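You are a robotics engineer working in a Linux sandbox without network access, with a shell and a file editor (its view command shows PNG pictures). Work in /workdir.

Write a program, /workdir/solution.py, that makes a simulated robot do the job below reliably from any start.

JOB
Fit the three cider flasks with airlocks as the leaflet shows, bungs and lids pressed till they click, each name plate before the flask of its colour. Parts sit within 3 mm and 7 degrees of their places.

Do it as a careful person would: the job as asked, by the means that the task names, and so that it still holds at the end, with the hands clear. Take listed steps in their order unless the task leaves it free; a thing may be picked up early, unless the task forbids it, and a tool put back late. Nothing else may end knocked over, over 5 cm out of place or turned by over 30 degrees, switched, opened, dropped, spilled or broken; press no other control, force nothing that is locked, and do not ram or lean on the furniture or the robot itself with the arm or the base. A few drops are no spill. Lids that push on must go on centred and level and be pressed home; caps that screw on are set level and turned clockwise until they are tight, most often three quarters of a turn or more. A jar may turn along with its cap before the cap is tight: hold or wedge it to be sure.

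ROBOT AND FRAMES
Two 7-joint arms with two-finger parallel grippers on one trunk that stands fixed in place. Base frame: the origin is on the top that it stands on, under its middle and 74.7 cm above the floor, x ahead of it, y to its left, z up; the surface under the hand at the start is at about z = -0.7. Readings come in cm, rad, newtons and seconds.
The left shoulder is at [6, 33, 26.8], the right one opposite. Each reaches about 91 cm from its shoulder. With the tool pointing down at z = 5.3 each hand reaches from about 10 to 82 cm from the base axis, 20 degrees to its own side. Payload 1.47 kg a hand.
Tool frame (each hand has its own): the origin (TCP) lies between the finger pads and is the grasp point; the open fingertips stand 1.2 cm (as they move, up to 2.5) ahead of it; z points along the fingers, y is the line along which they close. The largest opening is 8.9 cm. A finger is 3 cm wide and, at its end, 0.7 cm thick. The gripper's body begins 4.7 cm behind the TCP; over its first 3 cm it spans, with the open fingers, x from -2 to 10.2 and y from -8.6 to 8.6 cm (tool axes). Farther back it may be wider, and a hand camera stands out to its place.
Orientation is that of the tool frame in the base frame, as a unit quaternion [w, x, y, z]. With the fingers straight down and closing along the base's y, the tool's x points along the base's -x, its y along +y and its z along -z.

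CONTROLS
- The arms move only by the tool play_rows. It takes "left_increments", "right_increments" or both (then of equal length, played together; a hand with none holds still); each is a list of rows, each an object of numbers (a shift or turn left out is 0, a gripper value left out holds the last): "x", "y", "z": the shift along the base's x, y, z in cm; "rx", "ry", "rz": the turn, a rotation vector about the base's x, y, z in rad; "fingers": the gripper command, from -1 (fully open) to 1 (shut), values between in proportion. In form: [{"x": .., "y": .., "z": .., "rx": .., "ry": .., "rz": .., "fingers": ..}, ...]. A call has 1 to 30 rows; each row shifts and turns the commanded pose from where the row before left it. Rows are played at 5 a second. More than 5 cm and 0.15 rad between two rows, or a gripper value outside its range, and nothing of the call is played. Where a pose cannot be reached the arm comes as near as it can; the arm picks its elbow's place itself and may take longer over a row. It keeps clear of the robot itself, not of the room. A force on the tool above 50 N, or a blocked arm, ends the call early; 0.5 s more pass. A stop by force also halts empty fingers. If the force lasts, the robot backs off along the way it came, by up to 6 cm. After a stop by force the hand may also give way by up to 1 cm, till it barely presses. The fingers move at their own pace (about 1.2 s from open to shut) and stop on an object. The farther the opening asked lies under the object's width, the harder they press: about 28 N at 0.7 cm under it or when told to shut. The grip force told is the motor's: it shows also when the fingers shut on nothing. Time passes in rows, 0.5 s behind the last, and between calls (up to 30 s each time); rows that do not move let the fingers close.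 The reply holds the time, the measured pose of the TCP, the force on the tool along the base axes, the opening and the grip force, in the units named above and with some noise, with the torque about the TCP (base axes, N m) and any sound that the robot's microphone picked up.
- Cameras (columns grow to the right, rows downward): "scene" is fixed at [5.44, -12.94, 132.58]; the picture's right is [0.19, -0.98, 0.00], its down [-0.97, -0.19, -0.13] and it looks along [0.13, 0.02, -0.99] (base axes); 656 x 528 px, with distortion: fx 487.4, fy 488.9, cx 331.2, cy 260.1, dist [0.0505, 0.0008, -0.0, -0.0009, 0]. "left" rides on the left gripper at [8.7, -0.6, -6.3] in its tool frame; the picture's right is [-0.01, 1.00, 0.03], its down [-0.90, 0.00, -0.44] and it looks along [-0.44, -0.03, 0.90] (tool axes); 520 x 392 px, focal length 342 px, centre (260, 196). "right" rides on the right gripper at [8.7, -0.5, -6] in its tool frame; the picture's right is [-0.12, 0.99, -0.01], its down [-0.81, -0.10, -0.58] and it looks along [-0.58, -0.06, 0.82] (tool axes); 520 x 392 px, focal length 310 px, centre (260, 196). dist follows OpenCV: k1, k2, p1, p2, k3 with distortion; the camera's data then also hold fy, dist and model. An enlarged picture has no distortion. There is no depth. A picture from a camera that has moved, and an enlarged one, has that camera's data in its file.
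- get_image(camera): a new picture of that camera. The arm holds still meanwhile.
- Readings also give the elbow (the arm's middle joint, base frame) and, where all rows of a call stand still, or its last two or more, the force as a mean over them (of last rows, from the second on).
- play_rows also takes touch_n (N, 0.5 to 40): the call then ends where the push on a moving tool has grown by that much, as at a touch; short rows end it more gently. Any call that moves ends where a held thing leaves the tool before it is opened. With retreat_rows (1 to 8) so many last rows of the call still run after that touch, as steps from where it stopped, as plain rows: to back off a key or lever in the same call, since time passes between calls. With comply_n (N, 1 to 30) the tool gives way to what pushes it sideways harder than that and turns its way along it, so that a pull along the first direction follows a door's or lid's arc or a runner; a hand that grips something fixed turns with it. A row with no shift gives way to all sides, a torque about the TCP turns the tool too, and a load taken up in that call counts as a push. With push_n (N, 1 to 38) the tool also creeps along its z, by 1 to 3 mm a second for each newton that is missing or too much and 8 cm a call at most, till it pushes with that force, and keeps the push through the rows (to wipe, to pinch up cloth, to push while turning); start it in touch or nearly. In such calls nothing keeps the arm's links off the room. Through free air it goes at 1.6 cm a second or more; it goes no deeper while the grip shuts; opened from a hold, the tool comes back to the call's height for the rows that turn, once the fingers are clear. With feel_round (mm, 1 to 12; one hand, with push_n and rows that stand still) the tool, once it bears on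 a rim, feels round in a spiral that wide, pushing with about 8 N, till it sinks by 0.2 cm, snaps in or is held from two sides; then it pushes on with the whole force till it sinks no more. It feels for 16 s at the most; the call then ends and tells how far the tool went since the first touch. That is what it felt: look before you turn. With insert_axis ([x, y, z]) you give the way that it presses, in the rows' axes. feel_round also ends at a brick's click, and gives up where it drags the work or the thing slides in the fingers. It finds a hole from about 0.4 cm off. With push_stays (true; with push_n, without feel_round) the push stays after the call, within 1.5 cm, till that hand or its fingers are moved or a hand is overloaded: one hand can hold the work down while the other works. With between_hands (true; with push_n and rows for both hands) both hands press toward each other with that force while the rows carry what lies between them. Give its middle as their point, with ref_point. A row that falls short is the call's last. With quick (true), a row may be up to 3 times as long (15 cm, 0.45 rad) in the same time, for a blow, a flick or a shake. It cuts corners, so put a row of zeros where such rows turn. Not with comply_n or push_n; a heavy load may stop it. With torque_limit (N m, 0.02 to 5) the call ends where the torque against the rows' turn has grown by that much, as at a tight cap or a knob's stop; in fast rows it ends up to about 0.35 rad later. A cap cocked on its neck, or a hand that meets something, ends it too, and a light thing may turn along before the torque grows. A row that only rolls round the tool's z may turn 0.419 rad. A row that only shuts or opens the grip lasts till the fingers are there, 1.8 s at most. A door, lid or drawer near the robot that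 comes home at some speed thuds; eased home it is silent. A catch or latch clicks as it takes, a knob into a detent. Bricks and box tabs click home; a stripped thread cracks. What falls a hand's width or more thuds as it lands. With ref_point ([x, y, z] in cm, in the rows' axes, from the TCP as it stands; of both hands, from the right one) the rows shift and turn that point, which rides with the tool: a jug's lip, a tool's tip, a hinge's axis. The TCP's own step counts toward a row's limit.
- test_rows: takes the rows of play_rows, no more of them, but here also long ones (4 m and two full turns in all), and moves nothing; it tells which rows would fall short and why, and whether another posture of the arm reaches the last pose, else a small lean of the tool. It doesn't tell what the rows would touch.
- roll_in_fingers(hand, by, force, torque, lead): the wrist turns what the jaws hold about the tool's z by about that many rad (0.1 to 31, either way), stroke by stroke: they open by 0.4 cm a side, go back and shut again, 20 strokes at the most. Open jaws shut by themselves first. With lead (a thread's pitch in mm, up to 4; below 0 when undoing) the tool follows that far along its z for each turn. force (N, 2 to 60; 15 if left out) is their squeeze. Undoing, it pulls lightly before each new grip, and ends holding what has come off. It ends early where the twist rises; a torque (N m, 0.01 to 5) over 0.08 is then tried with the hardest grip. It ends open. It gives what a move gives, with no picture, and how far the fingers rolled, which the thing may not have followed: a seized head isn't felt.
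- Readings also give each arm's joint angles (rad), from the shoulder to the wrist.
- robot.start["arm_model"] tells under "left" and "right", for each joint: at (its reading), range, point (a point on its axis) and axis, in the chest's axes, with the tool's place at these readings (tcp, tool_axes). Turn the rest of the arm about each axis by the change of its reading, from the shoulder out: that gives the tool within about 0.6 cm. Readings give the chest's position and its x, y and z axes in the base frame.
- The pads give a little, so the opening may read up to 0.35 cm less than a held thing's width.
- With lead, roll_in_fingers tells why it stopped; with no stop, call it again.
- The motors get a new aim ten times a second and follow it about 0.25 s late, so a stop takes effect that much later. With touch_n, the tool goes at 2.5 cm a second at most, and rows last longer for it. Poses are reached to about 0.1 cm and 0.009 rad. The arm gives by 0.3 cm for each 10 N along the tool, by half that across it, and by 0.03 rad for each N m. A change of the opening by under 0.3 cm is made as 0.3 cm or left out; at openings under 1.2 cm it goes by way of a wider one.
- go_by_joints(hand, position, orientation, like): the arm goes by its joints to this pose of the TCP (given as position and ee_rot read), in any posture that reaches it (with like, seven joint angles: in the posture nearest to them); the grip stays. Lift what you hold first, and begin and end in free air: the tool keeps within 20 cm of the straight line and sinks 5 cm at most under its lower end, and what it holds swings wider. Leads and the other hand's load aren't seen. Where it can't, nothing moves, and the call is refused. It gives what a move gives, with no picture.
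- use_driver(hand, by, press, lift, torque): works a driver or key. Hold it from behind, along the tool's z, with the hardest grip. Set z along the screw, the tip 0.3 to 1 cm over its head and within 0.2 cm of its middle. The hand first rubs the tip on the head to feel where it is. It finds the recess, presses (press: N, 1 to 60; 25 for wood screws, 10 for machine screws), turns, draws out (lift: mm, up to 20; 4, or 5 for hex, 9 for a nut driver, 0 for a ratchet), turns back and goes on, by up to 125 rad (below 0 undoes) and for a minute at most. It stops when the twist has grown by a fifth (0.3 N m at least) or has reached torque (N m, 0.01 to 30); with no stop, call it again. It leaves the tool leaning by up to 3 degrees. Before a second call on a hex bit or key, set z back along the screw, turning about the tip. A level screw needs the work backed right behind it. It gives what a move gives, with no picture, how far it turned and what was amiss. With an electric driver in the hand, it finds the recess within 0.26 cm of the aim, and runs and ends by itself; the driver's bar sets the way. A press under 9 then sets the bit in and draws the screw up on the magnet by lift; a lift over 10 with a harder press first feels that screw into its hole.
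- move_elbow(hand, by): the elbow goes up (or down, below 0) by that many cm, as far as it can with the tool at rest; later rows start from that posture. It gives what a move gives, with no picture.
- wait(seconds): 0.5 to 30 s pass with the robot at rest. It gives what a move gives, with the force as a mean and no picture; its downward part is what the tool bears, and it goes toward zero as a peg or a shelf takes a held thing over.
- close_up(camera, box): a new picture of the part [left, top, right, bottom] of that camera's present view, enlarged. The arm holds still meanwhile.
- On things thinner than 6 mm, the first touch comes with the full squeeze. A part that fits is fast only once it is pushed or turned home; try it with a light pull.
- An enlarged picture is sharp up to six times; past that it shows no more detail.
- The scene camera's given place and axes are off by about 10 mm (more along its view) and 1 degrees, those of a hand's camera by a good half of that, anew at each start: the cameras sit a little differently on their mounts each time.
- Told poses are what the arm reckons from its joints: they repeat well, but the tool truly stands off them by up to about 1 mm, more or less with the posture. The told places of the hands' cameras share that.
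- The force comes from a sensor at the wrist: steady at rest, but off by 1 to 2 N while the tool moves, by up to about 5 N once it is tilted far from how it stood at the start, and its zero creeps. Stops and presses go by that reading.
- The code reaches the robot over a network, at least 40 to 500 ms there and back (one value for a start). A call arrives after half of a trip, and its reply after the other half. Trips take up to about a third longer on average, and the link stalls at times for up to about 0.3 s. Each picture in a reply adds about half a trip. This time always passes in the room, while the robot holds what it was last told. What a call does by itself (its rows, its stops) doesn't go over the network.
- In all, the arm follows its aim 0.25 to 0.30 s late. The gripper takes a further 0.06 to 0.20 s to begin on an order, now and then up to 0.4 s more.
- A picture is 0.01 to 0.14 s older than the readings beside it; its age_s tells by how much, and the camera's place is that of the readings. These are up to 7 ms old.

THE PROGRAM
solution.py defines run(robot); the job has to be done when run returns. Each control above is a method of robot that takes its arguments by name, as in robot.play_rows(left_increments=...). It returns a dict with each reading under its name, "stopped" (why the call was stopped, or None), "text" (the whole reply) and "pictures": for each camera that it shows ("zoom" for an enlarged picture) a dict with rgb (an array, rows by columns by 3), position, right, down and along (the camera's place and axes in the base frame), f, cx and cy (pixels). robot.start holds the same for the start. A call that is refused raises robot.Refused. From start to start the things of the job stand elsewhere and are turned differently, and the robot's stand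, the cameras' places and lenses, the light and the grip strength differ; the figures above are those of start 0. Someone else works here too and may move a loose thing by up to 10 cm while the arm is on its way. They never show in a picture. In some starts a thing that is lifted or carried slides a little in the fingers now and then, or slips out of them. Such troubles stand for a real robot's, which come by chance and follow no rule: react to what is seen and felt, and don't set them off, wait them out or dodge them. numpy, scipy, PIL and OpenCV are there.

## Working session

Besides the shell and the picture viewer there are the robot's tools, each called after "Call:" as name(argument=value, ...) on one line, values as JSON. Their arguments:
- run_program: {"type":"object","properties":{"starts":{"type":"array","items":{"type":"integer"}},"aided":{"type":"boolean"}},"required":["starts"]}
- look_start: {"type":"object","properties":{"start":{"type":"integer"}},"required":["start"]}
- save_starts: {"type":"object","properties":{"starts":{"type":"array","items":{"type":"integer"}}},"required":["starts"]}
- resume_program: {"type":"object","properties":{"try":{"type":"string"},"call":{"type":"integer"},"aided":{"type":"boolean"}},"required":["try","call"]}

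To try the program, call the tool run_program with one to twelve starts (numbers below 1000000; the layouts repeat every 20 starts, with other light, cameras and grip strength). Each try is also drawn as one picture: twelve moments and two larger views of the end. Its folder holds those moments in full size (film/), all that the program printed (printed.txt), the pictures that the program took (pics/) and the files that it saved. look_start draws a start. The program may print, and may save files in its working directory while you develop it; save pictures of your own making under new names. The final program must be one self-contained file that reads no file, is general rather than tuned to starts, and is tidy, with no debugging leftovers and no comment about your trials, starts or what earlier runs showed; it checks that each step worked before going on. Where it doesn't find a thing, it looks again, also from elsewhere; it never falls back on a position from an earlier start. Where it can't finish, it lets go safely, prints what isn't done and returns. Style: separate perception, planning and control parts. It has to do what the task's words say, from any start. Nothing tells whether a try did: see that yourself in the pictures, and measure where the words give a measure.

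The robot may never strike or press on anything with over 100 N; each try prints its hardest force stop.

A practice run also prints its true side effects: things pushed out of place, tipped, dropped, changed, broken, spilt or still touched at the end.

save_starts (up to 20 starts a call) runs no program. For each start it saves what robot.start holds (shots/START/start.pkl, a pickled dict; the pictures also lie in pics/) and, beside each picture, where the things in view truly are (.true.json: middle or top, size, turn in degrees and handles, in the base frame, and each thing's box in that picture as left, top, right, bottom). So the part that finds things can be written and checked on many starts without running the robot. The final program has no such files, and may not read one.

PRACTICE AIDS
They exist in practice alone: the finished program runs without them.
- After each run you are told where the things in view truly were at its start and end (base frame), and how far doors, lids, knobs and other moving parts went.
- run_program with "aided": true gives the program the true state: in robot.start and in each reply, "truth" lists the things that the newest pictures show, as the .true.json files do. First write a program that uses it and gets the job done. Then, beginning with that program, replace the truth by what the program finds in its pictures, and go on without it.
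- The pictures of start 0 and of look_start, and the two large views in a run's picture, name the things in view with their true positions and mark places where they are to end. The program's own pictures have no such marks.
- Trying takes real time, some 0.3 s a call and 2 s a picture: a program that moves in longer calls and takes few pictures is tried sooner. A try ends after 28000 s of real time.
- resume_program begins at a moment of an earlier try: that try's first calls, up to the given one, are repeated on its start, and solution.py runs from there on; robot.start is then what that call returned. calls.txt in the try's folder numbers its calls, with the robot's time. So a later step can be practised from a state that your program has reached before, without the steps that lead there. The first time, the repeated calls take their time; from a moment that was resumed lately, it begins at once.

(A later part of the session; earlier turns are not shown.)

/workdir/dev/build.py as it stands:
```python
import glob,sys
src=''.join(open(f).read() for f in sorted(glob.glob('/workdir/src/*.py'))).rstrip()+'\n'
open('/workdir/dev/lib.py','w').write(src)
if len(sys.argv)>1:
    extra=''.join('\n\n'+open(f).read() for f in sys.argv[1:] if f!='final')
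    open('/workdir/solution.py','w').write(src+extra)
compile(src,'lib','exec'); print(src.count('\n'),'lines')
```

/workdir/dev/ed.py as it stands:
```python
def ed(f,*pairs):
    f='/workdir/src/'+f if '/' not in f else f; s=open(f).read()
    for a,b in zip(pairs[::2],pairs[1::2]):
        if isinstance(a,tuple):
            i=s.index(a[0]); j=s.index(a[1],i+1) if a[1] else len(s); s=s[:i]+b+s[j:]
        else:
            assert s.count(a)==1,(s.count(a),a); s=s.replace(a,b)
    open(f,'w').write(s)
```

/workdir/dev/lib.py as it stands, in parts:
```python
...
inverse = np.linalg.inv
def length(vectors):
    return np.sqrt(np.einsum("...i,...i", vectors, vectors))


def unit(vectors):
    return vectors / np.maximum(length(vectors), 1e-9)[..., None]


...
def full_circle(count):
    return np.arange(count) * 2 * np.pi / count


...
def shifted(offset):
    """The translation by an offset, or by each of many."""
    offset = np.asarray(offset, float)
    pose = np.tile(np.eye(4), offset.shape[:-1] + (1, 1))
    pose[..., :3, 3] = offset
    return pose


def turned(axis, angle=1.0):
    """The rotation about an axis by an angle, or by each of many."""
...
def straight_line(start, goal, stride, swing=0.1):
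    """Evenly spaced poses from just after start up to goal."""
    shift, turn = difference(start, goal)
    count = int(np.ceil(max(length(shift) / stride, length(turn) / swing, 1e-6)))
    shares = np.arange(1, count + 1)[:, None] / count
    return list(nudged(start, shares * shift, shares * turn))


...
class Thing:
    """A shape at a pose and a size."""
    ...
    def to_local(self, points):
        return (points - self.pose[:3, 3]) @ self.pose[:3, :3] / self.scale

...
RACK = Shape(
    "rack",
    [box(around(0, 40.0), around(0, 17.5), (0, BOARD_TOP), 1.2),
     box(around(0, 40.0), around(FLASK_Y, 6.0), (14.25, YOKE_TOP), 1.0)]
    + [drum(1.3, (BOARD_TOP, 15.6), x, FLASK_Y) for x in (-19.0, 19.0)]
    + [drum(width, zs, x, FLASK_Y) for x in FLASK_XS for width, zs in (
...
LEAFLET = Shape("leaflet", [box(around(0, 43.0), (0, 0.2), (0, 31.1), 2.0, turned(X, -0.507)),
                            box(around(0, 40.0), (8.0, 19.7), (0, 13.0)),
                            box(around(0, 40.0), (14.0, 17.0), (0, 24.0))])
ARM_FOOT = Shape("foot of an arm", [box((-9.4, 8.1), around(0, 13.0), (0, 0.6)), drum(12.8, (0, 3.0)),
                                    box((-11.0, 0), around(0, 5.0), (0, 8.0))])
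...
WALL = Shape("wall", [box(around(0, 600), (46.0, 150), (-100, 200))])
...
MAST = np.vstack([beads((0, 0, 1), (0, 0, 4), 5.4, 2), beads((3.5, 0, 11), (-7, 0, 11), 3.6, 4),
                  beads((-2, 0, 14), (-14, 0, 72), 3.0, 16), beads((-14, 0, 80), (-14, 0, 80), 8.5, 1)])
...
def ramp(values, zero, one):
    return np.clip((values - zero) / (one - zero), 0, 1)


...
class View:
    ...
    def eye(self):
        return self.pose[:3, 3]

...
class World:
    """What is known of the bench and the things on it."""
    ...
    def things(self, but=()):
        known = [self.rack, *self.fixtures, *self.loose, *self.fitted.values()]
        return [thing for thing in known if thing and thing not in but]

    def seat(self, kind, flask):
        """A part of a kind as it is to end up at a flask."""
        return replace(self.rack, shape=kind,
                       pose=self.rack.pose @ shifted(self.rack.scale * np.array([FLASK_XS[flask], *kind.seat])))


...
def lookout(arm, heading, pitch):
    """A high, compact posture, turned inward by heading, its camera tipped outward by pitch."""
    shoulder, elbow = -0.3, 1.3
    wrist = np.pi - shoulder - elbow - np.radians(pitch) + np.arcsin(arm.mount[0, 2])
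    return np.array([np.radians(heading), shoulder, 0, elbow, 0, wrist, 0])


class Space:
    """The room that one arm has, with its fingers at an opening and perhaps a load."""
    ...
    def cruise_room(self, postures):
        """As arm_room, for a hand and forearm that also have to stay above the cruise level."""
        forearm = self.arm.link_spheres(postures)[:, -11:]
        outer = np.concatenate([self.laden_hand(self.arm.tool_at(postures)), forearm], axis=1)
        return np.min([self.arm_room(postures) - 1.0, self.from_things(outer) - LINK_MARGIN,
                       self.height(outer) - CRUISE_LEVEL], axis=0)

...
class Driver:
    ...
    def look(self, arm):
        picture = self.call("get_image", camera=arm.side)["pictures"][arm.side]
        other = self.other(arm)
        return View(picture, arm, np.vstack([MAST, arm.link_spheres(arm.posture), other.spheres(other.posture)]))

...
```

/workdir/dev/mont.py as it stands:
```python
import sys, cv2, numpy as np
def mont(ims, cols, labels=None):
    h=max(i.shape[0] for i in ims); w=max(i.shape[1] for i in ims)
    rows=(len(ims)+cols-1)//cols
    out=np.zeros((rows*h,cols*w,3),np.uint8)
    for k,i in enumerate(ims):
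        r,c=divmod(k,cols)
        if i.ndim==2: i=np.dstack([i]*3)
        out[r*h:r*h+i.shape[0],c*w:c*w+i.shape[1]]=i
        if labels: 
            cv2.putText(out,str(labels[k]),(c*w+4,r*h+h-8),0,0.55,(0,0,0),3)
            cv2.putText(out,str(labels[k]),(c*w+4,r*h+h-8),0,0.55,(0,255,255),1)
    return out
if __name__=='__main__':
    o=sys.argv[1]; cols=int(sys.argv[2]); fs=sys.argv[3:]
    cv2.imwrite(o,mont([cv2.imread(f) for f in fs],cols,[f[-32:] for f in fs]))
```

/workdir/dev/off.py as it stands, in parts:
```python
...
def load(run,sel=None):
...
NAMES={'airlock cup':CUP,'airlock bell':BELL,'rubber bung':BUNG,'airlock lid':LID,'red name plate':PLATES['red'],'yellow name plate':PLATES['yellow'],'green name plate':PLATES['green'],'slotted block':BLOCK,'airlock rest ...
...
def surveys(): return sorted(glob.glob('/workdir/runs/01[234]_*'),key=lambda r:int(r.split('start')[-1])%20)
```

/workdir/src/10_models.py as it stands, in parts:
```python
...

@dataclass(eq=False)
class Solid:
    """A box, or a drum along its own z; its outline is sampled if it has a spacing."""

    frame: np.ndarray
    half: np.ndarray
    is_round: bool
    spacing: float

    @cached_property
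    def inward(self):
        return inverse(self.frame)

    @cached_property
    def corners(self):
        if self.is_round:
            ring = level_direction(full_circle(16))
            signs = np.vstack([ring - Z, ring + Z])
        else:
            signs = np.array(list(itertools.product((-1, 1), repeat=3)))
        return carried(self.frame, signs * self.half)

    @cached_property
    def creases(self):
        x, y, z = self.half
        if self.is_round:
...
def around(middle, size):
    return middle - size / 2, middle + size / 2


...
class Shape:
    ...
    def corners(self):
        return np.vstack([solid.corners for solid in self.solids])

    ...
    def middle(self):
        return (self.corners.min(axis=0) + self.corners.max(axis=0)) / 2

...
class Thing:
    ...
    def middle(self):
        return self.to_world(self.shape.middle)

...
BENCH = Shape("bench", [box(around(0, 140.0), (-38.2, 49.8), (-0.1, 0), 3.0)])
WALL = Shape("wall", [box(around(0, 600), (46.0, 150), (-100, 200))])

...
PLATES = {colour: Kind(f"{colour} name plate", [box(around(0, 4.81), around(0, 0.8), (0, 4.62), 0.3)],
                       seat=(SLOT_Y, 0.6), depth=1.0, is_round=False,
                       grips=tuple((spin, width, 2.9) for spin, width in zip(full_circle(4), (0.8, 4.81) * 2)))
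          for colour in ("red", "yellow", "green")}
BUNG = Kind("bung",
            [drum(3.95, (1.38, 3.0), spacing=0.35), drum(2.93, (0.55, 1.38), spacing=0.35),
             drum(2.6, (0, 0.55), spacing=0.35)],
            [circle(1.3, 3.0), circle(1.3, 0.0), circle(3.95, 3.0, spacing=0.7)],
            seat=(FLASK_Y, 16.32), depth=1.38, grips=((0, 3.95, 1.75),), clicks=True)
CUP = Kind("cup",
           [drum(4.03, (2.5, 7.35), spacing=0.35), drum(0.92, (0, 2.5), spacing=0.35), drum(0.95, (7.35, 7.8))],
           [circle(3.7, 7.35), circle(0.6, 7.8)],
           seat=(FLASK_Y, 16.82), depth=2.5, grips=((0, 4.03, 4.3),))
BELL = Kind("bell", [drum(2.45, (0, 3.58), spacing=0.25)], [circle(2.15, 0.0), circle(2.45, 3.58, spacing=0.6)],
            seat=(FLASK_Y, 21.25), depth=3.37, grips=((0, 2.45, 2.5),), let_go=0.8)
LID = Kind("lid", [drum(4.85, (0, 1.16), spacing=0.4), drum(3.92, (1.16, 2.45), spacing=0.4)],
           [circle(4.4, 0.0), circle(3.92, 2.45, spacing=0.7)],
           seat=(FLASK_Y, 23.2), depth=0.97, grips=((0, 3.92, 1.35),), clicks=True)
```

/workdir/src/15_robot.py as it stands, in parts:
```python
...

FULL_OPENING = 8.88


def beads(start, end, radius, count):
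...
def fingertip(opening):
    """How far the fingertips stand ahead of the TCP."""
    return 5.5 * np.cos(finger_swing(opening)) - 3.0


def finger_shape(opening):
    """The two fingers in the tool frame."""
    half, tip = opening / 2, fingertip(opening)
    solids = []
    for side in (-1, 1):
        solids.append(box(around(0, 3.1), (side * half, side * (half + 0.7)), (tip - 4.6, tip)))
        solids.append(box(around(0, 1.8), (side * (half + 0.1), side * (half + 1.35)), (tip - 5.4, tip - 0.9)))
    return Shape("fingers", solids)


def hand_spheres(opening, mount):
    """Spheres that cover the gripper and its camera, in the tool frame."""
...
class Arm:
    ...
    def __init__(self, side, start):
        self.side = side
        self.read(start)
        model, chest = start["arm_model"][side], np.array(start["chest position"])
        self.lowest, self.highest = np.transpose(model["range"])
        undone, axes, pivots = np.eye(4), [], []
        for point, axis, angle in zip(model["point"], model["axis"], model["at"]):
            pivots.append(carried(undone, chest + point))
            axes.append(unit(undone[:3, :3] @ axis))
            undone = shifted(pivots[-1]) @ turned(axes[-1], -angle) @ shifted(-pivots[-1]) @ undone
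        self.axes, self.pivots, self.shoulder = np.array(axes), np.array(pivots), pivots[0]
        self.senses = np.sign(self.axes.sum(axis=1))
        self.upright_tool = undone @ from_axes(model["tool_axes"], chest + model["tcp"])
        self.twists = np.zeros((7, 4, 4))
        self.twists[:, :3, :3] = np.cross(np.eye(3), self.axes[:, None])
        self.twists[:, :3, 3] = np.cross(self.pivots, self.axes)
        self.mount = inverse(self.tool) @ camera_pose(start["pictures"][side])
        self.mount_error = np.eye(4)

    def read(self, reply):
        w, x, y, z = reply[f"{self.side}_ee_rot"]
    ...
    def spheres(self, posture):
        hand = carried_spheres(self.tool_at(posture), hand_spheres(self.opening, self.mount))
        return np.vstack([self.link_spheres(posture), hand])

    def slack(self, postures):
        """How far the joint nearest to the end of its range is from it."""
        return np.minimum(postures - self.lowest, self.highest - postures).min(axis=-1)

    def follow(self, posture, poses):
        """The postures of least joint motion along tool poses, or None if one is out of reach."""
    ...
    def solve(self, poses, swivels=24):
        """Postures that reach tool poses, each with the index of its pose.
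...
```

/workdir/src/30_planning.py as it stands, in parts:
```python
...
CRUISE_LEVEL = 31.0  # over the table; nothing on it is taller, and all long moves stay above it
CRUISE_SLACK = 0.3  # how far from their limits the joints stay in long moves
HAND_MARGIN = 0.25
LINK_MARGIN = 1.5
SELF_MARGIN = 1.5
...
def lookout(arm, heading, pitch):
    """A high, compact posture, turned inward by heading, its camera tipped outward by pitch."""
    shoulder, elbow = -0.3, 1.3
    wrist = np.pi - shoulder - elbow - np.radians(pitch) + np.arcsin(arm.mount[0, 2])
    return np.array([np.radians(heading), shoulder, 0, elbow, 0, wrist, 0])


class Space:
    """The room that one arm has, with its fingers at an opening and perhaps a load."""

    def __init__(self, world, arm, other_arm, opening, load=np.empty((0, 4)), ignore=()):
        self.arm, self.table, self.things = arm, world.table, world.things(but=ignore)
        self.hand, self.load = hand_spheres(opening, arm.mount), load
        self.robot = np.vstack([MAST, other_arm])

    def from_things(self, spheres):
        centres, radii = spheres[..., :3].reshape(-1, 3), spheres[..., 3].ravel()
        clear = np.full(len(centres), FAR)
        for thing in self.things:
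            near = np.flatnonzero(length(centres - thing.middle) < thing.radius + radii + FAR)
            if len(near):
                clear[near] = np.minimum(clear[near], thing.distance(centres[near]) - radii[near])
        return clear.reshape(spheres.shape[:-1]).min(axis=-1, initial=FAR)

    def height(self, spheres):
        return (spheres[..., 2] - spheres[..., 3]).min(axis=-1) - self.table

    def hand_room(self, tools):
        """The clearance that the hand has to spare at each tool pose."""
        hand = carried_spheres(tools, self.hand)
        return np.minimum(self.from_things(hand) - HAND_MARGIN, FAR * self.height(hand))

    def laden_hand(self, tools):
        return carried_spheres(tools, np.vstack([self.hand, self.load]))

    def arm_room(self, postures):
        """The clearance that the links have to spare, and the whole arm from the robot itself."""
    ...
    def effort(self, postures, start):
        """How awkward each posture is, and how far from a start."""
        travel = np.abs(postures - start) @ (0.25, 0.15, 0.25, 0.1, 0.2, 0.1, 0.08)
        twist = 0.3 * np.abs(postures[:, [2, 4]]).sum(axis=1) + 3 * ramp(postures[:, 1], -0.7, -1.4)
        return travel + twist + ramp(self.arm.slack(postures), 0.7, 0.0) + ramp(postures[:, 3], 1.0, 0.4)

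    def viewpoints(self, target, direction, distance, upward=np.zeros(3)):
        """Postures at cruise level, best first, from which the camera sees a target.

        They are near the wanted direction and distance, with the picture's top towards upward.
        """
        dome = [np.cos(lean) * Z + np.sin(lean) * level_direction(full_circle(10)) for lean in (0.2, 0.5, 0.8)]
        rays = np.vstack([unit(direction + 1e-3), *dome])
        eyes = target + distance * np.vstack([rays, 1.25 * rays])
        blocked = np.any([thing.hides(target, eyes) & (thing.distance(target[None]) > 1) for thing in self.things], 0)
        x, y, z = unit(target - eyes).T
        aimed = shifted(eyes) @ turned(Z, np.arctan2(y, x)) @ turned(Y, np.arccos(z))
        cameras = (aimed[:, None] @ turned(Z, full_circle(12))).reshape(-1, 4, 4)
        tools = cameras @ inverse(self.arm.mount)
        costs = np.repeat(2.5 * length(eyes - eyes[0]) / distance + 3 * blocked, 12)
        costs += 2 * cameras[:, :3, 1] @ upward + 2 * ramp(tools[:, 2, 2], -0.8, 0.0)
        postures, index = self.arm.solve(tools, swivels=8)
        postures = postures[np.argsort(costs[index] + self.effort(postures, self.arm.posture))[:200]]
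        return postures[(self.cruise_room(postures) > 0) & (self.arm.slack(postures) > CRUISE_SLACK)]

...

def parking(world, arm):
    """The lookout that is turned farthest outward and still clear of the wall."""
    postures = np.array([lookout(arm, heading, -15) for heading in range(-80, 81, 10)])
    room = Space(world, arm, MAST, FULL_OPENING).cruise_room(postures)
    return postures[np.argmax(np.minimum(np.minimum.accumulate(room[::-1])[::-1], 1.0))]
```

View /workdir/tmp/a.jpg

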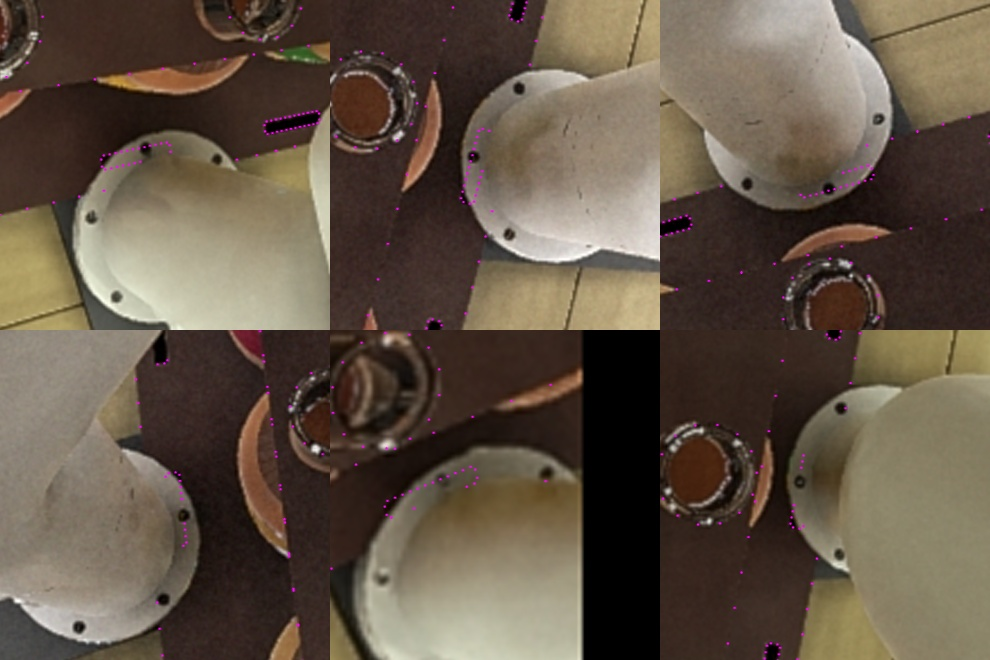

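```bash
cd /workdir
cat >> dev/off.py <<'E'
def thing_of(t,s,table):
    n=t['name']; Y_=turned(Z,np.radians(t['yaw']))
    if n=='leaflet': return Thing(LEAFLET,shifted((*t['centre'][:2],table))@Y_@shifted((0,-t['size'][1]/2,0)),t['size'][0]/43)
    sh=NAMES[n]
    return Thing(sh,shifted(t['centre'])@Y_@turned(X,np.radians(t['tilt']))@shifted(-s*sh.middle),s)
def true_world(n,run=None):
    A,V,T=load(run or surveys()[n]); P,s,E=pickle.load(open('/workdir/data/racks.pkl','rb'))[n]
    for k in A: A[k].mount_error=E[k]
    w=World(Thing(RACK,P,s)); w.fixtures=[Thing(WALL,P)]+[Thing(ARM_FOOT,shifted((*a.shoulder[:2],w.table))) for a in A.values()]
    dz=w.table-np.median([t['foot_top_z'][0] for t in T if 'plate' not in t['name']])
    for t in T:
        th=thing_of(t,s,w.table-dz); th.pose=shifted(dz*Z)@th.pose; (w.loose if isinstance(th.shape,Kind) else w.fixtures).append(th)
    return w,A,V
E
cat > tmp/t2.py <<'E'
import sys; sys.path.insert(0,'/workdir/dev')
from off import *
np.set_printoptions(precision=1)
for n in (1,10,11,9):
    w,A,V=true_world(n)
    for a in A.values():
        Q=np.array([lookout(a,h,-15) for h in range(-80,81,10)]); print(n,a.side,w.rack.to_local(a.shoulder)*w.rack.scale,Space(w,a,MAST,8.88).cruise_room(Q))
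    if n in(10,11):
        L=pickle.load(open(surveys()[n]+'/log.pkl','rb'))
        print([(k['hand'][0],round(k['like'][0],1)) if c=='go_by_joints' else 'p' for c,k,r in L['calls']])
E
python tmp/t2.py
```

```text
1 left [ 29.7 -27.3  27.6] [1.7 1.7 1.7 1.7 1.7 1.7 1.7 1.7 1.7 1.7 1.7 1.7 1.7 1.7 1.7 1.7 1.7]
1 right [63.4 29.5 27.6] [-26.4 -28.3 -29.  -28.4 -26.6 -23.6 -19.4 -14.4  -9.   -4.5   0.2   1.7   1.6   1.3   1.2   1.4   1.7]
10 left [ 27.9 -28.5  27.3] [1.7 1.7 1.7 1.7 1.7 1.7 1.7 1.7 1.7 1.7 1.7 1.7 1.7 1.7 1.7 1.7 1.7]
10 right [27.4 37.5 27.3] [-37.8 -35.7 -32.5 -28.1 -22.8 -17.3 -12.5  -7.4  -5.9  -6.5  -6.7  -6.8  -6.6  -6.2  -5.5  -4.9  -5.1]
[('r', 0.3), 'p', ('l', 0.5), 'p', ('l', -0.4), ('l', -1.4), ('r', 1.5), 'p', ('r', 1.8), 'p', ('r', 1.8), 'p', ('r', 1.8), 'p', ('r', 1.2), ('l', -0.3), 'p', ('l', 0.4), 'p', ('l', -0.1), 'p', ('l', -0.7), ('l', -1.4), ('r', 0.6), 'p', ('r', 1.2), ('l', -2.0), 'p', ('l', -1.4)]
11 left [ 32.2 -31.8  26.8] [1.7 1.7 1.7 1.7 1.7 1.7 1.7 1.7 1.7 1.7 1.7 1.7 1.7 1.7 1.7 1.7 1.7]
11 right [29.4 34.2 26.8] [-32.6 -30.4 -27.1 -22.6 -17.3 -12.3  -7.6  -3.4  -2.7  -3.2  -3.4  -3.4  -3.2  -2.7  -2.1  -1.6  -1.8]
[('l', 0.5), 'p', ('r', 0.5), 'p', ('r', 1.2), ('l', -0.1), 'p', ('l', 0.7), 'p', ('l', 0.7), 'p', ('l', 0.3), 'p', ('l', -0.5), ('l', -1.4), ('r', 1.0), 'p', ('r', -0.1), 'p', ('r', -0.3), ('r', -0.6), 'p', ('r', 0.3), 'p', ('r', 0.3), ('r', 0.4), 'p', ('r', 0.8), ('r', 1.2), ('l', -1.8), 'p', ('l', -1.4)]
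9 left [-61.7   4.5  27. ] [ 1.7  1.7 -0.8 -3.4 -4.7 -4.7 -3.4 -0.9  1.7  1.7  1.7  1.7  1.7  1.7  1.7  1.7  1.7]
9 right [ -7.5 -33.1  27. ] [1.7 1.7 1.7 1.7 1.7 1.7 1.7 1.7 1.7 1.7 1.7 1.7 1.7 1.7 1.7 1.7 1.7]
```

```bash
cd /workdir && python - <<'E'
import sys; sys.path.insert(0,'dev')
from ed import ed
ed('10_models.py','(46.0, 150)','(48.8, 150)')
ed('15_robot.py','''        self.mount_error = np.eye(4)
''','''        self.mount_error = np.eye(4)
        self.shunned = []  # postures that the arm has failed to take
''','FULL_OPENING = 8.88\n','FULL_OPENING = 8.88\nPAD_WIDTH = 3.1\n','around(0, 3.1)','around(0, PAD_WIDTH)')
ed('30_planning.py','shoulder, elbow = -0.3, 1.3','shoulder, elbow = -0.1, 1.0',
('class Space:','    def from_things'),'''@dataclass(eq=False)
class Visit:
    """A way down from cruise level: by a pose to look from, and one straight above the goal."""

    arm: Arm
    entry_posture: np.ndarray
    goal_posture: np.ndarray
    entry: np.ndarray
    look: np.ndarray
    above: np.ndarray
    goal: np.ndarray
    cost: float


class Space:
    """The room that one arm has, with its fingers at one or more openings and perhaps a load."""

    def __init__(self, world, arm, other_arm, openings, load=None, ignore=()):
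        self.arm, self.table, self.things = arm, world.table, world.things(but=ignore)
        self.hand = np.vstack([hand_spheres(opening, arm.mount) for opening in np.atleast_1d(openings)])
        self.load = np.pad(load.corners, ((0, 0), (0, 1))) if load else np.empty((0, 4))
        self.load = self.load[::1 + len(self.load) // 30]
        self.robot = np.vstack([MAST, other_arm])

''',
'''        return travel + twist + ramp(self.arm.slack(postures), 0.7, 0.0) + ramp(postures[:, 3], 1.0, 0.4)
''','''        strain = ramp(self.arm.slack(postures), 0.7, 0.0) + 2 * ramp(postures[:, 3], 1.0, 0.4)
        return travel + twist + strain + sum(4 * ramp(length(postures - bad), 0.9, 0.3) for bad in self.arm.shunned)

    def visit(self, tools, lift, start):
        """The easiest visit to any of some tool poses, or None."""
        aboves = shifted(lift * Z) @ tools
        looks = aboves @ shifted(-LOOK_BACK * Z)
        room = self.hand_room(np.array([tools, (tools + aboves) / 2, aboves, looks])).min(axis=0)
        free = np.flatnonzero(room > 0)
        postures, index = self.arm.solve(tools[free], swivels=16)
        index = free[index]
        costs = self.effort(postures, start) + ramp(room, 1.0, 0.0)[index]
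        order = np.argsort(costs)[:150]
        order = order[(self.arm.slack(postures[order]) > WORK_SLACK) & (self.arm_room(postures[order]) > 0)]
        for _ in range(min(len(order), 6)):
            best, which = order[0], index[order[0]]
            way_out = self.way_out(postures[best], tools[which], aboves[which], looks[which])
            if way_out:
                entry, posture = way_out
                cost = (costs[best] + self.effort(posture[None], start)[0]) / 2
                return Visit(self.arm, posture, postures[best], entry, looks[which], aboves[which], tools[which], cost)
            order = order[length(postures[order] - postures[best]) > 0.5]
            if not len(order):
                break
        return None

    def followed(self, posture, poses):
        """The posture at the end of a row of tool poses, if the arm has room all along it."""
        postures = self.arm.follow(posture, poses)
        if postures is None or self.arm.slack(postures).min() < WORK_SLACK or self.arm_room(postures).min() < 0:
            return None
        return postures[-1] if np.abs(np.diff([posture, *postures], axis=0)).max() < 0.4 else None

    def way_out(self, posture, goal, above, look):
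        """A tool pose at cruise level that straight moves lead to from a goal, and the posture there."""
        posture = self.followed(posture, straight_line(goal, above, 3.0) + straight_line(above, look, 3.0))
        if posture is None:
            return None
        outward = unit((look[:3, 3] - self.arm.shoulder) * (1, 1, 0))
        rise = max(CRUISE_LEVEL + 1.0 - self.height(self.laden_hand(look)), 0.0)
        for out, aside in ((0, 0), (-10, 0), (12, 0), (-20, 0), (22, 0), (8, 20), (8, -20), (-8, 28), (-8, -28)):
            entry = shifted(out * outward + aside * np.cross(Z, outward) + rise * Z) @ look
            poses = np.array(straight_line(look, entry, 3.0))
            if self.from_things(self.laden_hand(poses)).min() > 2 * HAND_MARGIN:
                end = self.followed(posture, poses)
                if end is not None and self.cruises(end[None])[0]:
                    return entry, end
        return None

    def cruises(self, postures):
        """Whether each posture is fit to begin or end a long move."""
        easy = (self.arm.slack(postures) > CRUISE_SLACK) & (postures[:, 1] > -1.1) & (postures[:, 3] > 0.6)
        return easy & (self.cruise_room(postures) > 0)
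''',
'return postures[(self.cruise_room(postures) > 0) & (self.arm.slack(postures) > CRUISE_SLACK)]','return postures[self.cruises(postures)]',
'HAND_MARGIN = 0.25\n','WORK_SLACK = 0.12\nLOOK_BACK = 6.0  # how far the hand stands off, along its fingers, to see past them\nHAND_MARGIN = 0.25\n',
('def parking',None),'''def parking(world, arm):
    """The lookout that is turned as far outward as the wall allows."""
    postures = np.array([lookout(arm, heading, -15) for heading in range(50, -81, -10)])
    room = Space(world, arm, MAST, FULL_OPENING).cruise_room(postures)
    best = np.argmax(np.minimum(room, 0))
    return postures[best + np.cumprod(room[best + 1:] > 0).sum()]


def working_space(world, arms, arm, openings, **details):
    """The room that an arm has while the other one is parked."""
    other = arms[arm is arms[0]]
    return Space(world, arm, other.spheres(other.parking), openings, **details)


# ======================================================================================
# Planning: grasps and transfers
# ======================================================================================

FINGER_PLAY = 1.6  # how much wider than a part the fingers open to pass it
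PICK_LIFT = 4.0


@dataclass(eq=False)
class Grasp:
    """A tool pose in the frame of a part, and the part's width there."""

    pose: np.ndarray
    width: float
    cost: float

    @property
    def openings(self):
        return self.width, self.width + FINGER_PLAY


@dataclass(eq=False)
class Transfer:
    """How one arm takes a part to a target."""

    part: Thing
    target: Thing
    grasp: Grasp
    pick: Visit
    place: Visit

    @property
    def cost(self):
        return self.grasp.cost + self.pick.cost + self.place.cost


def is_upright(part):
    return part.pose[2, 2] > 0.8


def grasps(part):
    """Ways to hold a part from its top, the tool leaning about the line along which it closes."""
    found = []
    for (spin, width, low), tilt in itertools.product(part.shape.grips, np.radians(np.arange(-75, 76, 15))):
        lean = abs(tilt)
        corner = np.array([PAD_WIDTH * (2 * lean / np.pi - 0.5), 0, low * part.scale])
        if not is_upright(part):
            underneath = part.middle[2] - part.corners[:, 2].min() - HAND_MARGIN
            corner[0] = min(corner[0], underneath - PAD_WIDTH * np.cos(lean))
            corner[2] += min(corner[0], 0) * np.tan(lean)
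        tip = (corner + PAD_WIDTH / 2 * np.array([np.cos(lean), 0, np.sin(lean)])) * (np.sign(tilt), 1, 1)
        pose = turned(Z, spin) @ shifted(tip) @ turned(Y, np.pi - tilt) @ shifted(-fingertip(width * part.scale) * Z)
        found.append(Grasp(pose, width * part.scale, 0.5 * lean + 1.2 * lean ** 2 + max(tilt, 0)))
    return sorted(found, key=lambda grasp: grasp.cost)


def spun(part):
    """The poses that all put a part in the same place; in one of them its y is level."""
    if not part.shape.is_round:
        return part.pose[None]
    return part.pose @ turned(Z, np.arctan2(part.pose[2, 1], part.pose[2, 0]) + full_circle(24))


def plan_place(world, arms, arm, target, grasp, start, ignore=()):
    space = working_space(world, arms, arm, grasp.openings, load=replace(target, pose=inverse(grasp.pose)), ignore=ignore)
    return space.visit(spun(target) @ grasp.pose, target.shape.depth + 1.2, start)


def plan_transfer(world, arms, part, target):
    """The easiest way to take a part to a target in one grasp, or None."""
    best = None
    for grasp, arm in itertools.product(grasps(part), arms):
        if best and grasp.cost + 1.0 > best.cost:
            break
        space = working_space(world, arms, arm, grasp.openings, load=replace(part, pose=inverse(grasp.pose)), ignore=[part])
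        pick = space.visit(spun(part) @ grasp.pose, PICK_LIFT, arm.posture)
        place = pick and plan_place(world, arms, arm, target, grasp, pick.entry_posture, [part])
        if place and (not best or grasp.cost + pick.cost + place.cost < best.cost):
            best = Transfer(part, target, grasp, pick, place)
    return best


''')
E
python dev/build.py; cat > dev/plan_test.py <<'E'
from off import *
def tilt(g): return int(round(np.degrees(np.arccos(np.clip(-g.pose[2,2],-1,1))*(1 if g.pose[2,0]<0 else -1))))
for n in map(int,sys.argv[1:]):
    w,A,V=true_world(n); arms=list(A.values()); out=[]; t0=time.time()
    for a in arms: a.parking=parking(w,a)
    for kinds in (list(PLATES.values()),[BUNG]*3,[CUP]*3,[BELL]*3,[LID]*3):
        for i,k in enumerate(kinds):
            c=[p for p in w.loose if p.shape is k]
            if not c: out.append('?'); w.fitted[k,i]=w.seat(k,i); continue
            p=min(c,key=lambda p:w.rack.to_local(p.middle)[0]); s=w.seat(k,i)
            T=plan_transfer(w,arms,p,replace(s,pose=shifted(k.let_go*Z)@s.pose))
            out.append('--' if not T else f"{T.pick.arm.side[0]}{tilt(T.grasp)}{'' if k.is_round else 'ef'[T.grasp.width<2]}")
            if T: T.pick.arm.posture=T.place.entry_posture; o=arms[T.pick.arm is arms[0]]; o.posture=o.parking
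            w.loose.remove(p); w.fitted[k,i]=s
        out.append('|')
    print(n,np.degrees([a.parking[0] for a in arms]),len(w.fixtures),' '.join(out),'%.0fs'%(time.time()-t0),flush=True)
E
export OMP_NUM_THREADS=1; (timeout 550 python dev/plan_test.py 0 1 2 3 4 5 6 7 8 9 > tmp/p1.txt 2>&1 &) ; timeout 550 python dev/plan_test.py 10 11 12 13 14 15 16 17 18 19; sleep 5; cat tmp/p1.txt
```

```text
1230 lines
Traceback (most recent call last):
  File "/workdir/dev/plan_test.py", line 12, in <module>
    out.append('--' if not T else f"{T.pick.arm.side[0]}{tilt(T.grasp)}{'' if k.is_round else 'ef'[T.grasp.width<2]}")
                                                                                              ~~~~^^^^^^^^^^^^^^^^^
TypeError: string indices must be integers, not 'numpy.bool'Traceback (most recent call last):
  File "/workdir/dev/plan_test.py", line 12, in <module>
    out.append('--' if not T else f"{T.pick.arm.side[0]}{tilt(T.grasp)}{'' if k.is_round else 'ef'[T.grasp.width<2]}")
                                                                                              ~~~~^^^^^^^^^^^^^^^^^
TypeError: string indices must be integers, not 'numpy.bool'
```

```bash
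cd /workdir && sed -i 's/\[T.grasp.width<2\]/[int(T.grasp.width<2)]/' dev/plan_test.py && cat > dev/par.sh <<'E'
#!/bin/bash
# dev/par.sh script : runs the script on layouts 0-9 and 10-19 in parallel
export OMP_NUM_THREADS=1 OPENBLAS_NUM_THREADS=1
timeout 560 python "$@" 0 1 2 3 4 5 6 7 8 9 > /workdir/tmp/p1.txt 2>&1 &
timeout 560 python "$@" 10 11 12 13 14 15 16 17 18 19 > /workdir/tmp/p2.txt 2>&1; wait; cat /workdir/tmp/p1.txt /workdir/tmp/p2.txt
E
chmod +x dev/par.sh; dev/par.sh dev/plan_test.py
```

```text
0 [-80. -80.] 4 r0e r0e r0e | l0 l0 r0 | r15 r0 r0 | r0 r0 r0 | l0 r0 r-15 | 5s
1 [-80.  20.] 6 -- -- r0e | l-15 r-15 r-15 | l-45 l-45 l0 | l0 l0 l15 | l0 l0 l0 | 5s
2 [-80. -80.] 4 r-60f -- r-60f | r15 l0 r15 | r0 r30 -- | r0 r15 r0 | r0 r15 r15 | 9s
3 [-80. -80.] 5 -- -- r-60f | r-15 r15 r15 | r-60 r15 r0 | r0 r15 r0 | l0 l-15 r15 | 9s
4 [-80. -80.] 4 r0e -- r0e | l0 r0 r0 | r0 r0 r0 | r0 r0 r0 | r0 r15 r0 | 5s
5 [-80. -80.] 5 r-60e -- -- | l0 l15 r30 | -- l-15 r15 | r15 r15 r-15 | l0 l-30 r15 | 11s
6 [-80. -80.] 4 r0e r0e r0e | r0 r0 r0 | l0 r0 r15 | r0 r15 r0 | r0 r0 r0 | 5s
7 [-80. -80.] 4 r0e r0e r0e | r0 r0 r0 | -- r0 r0 | r0 r30 r0 | r0 r0 r-15 | 5s
8 [-80. -80.] 4 r0e r15e r15e | l0 r0 r0 | l0 l0 r-15 | r-30 r0 r0 | l15 l0 l0 | 5s
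9 [  0. -80.] 5 r0e r0e r0e | r0 r0 r0 | l-30 r0 r0 | r0 r15 r0 | r0 r0 r0 | 5s
10 [-80.  50.] 5 l-30e r0e -- | l0 l0 l15 | l-60 r0 r0 | l0 r0 r-15 | r0 l-15 l-15 | 13s
11 [-80.   0.] 6 -- r15e r0e | l0 l15 l0 | l0 l0 l0 | l-45 r-15 r-15 | r0 r0 r15 | 11s
12 [-80. -80.] 5 r0e -- r-60f | l0 l0 r0 | r0 l0 r0 | r-15 r15 r0 | r0 r0 r0 | 7s
13 [-80. -80.] 5 -- r0e r0e | l0 l0 l0 | l0 l0 l0 | l0 l0 l0 | l0 l0 l0 | 5s
14 [-80. -80.] 3 r15e r0e r0e | l0 r0 r0 | l0 r0 r0 | r0 r15 r0 | l0 l-15 r0 | 5s
15 [-80. -80.] 6 -- -- r-30e | l0 r0 r0 | l0 r0 r0 | r0 r0 r0 | l0 l-15 r0 | 7s
16 [-80. -80.] 5 -- -- -- | l0 r30 r15 | r15 r30 r30 | l0 r30 r15 | l0 r30 r15 | 9s
17 [-80. -80.] 4 r0e -- -- | r0 r0 r0 | r0 l0 l15 | l0 l-15 r0 | r0 r0 r15 | 6s
18 [-80. -80.] 5 r0e r0e r0e | r0 r0 r0 | l0 l0 r0 | r-15 r0 r0 | l0 l0 r0 | 4s
19 [-80. -80.] 5 -- -- r-60f | l0 r15 r15 | r0 r15 r15 | r0 r15 r15 | l0 r15 r15 | 9s
```

```bash
cd /workdir && cat >> dev/off.py <<'E'
def tilt(g): return int(round(np.degrees(np.arccos(np.clip(-g.pose[2,2],-1,1))*(1 if g.pose[2,0]<0 else -1))))
E
cat > dev/plan_test2.py <<'E'
from off import *
def lab(a,g,k): return f"{a.side[0]}{tilt(g)}"+('' if k.is_round else 'fEFe'[int(round(np.arctan2(-g.pose[0,1],g.pose[1,1])/np.pi*2))%4])
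for n in map(int,sys.argv[1:]):
    w,A,V=true_world(n); arms=list(A.values())
    for a in arms: a.parking=parking(w,a)
    for kinds in (list(PLATES.values()),[BUNG]*3,[CUP]*3):
        for i,k in enumerate(kinds):
            c=[p for p in w.loose if p.shape is k]
            p=min(c,key=lambda p:w.rack.to_local(p.middle)[0]); s=w.seat(k,i)
            if k is not BUNG and not plan_transfer(w,arms,p,s):
                P=[lab(a,g,k) for g in grasps(p) for a in arms if working_space(w,arms,a,g.openings,load=replace(p,pose=inverse(g.pose)),ignore=[p]).visit(spun(p)@g.pose,4,a.posture)]
                S=[lab(a,g,k) for g in grasps(s) for a in arms if plan_place(w,arms,a,s,g,a.posture,[p])]
                print(n,k.name[:6],i,'pick',len(P),*P[:4],'| seat',len(S),*S[:6],flush=True)
            w.loose.remove(p); w.fitted[k,i]=s
E
dev/par.sh dev/plan_test2.py
```

```text
1 red na 0 pick 26 l0F r0F l-15f l-15E | seat 6 l0E l15E l-30e l30E l-45e l45E
1 yellow 1 pick 18 l15f r15f l-30E l-30F | seat 8 l0E l15E l-30e l30E l-45e l-60e
2 yellow 1 pick 31 r0f r0E r0F r0e | seat 0
2 cup 2 pick 0 | seat 17 r0 r-15 r15 l-30 r-30 l30
3 red na 0 pick 31 r0f r0E r0F r0e | seat 10 l0E l15E l-30e l30E l-45e l-60F
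3 yellow 1 pick 33 r0f r0E r0F r0e | seat 0
4 yellow 1 pick 32 r0f r0E r0F r0e | seat 3 r-60f l-60F r-60F
5 yellow 1 pick 22 r0f r0E r0F r0e | seat 0
5 green  2 pick 33 r0f r0E r0F r0e | seat 2 r-60f r-75f
5 cup 0 pick 0 | seat 22 l0 r0 l-15 r-15 l15 r15
7 cup 0 pick 0 | seat 22 l0 r0 l-15 r-15 l15 r15
11 red na 0 pick 30 r0f r0F r0e r-15f | seat 0
12 yellow 1 pick 30 r0f r0E r0F r0e | seat 0
13 red na 0 pick 49 l0f r0f l0E r0E | seat 4 l-60f r-60f l-60F l-75F
15 red na 0 pick 11 r-15F r15f r-30F r-30e | seat 2 l0E r0E
15 yellow 1 pick 22 r0f r0E r0F r0e | seat 1 r-60f
16 red na 0 pick 31 r0f r0E r0F r0e | seat 4 l-60F r-60F l-75F r-75F
16 yellow 1 pick 27 r0f r0E r0e r-15f | seat 0
16 green  2 pick 31 r0f r0E r0F r0e | seat 2 r-60f r-75f
17 yellow 1 pick 33 r0f r0E r0F r0e | seat 1 l0E
17 green  2 pick 29 r0f r0E r0F r0e | seat 2 r-60f r-75f
19 red na 0 pick 31 r0f r0E r0F r0e | seat 4 l0E l15E l-30e l-45e
19 yellow 1 pick 32 r0f r0E r0F r0e | seat 0
```

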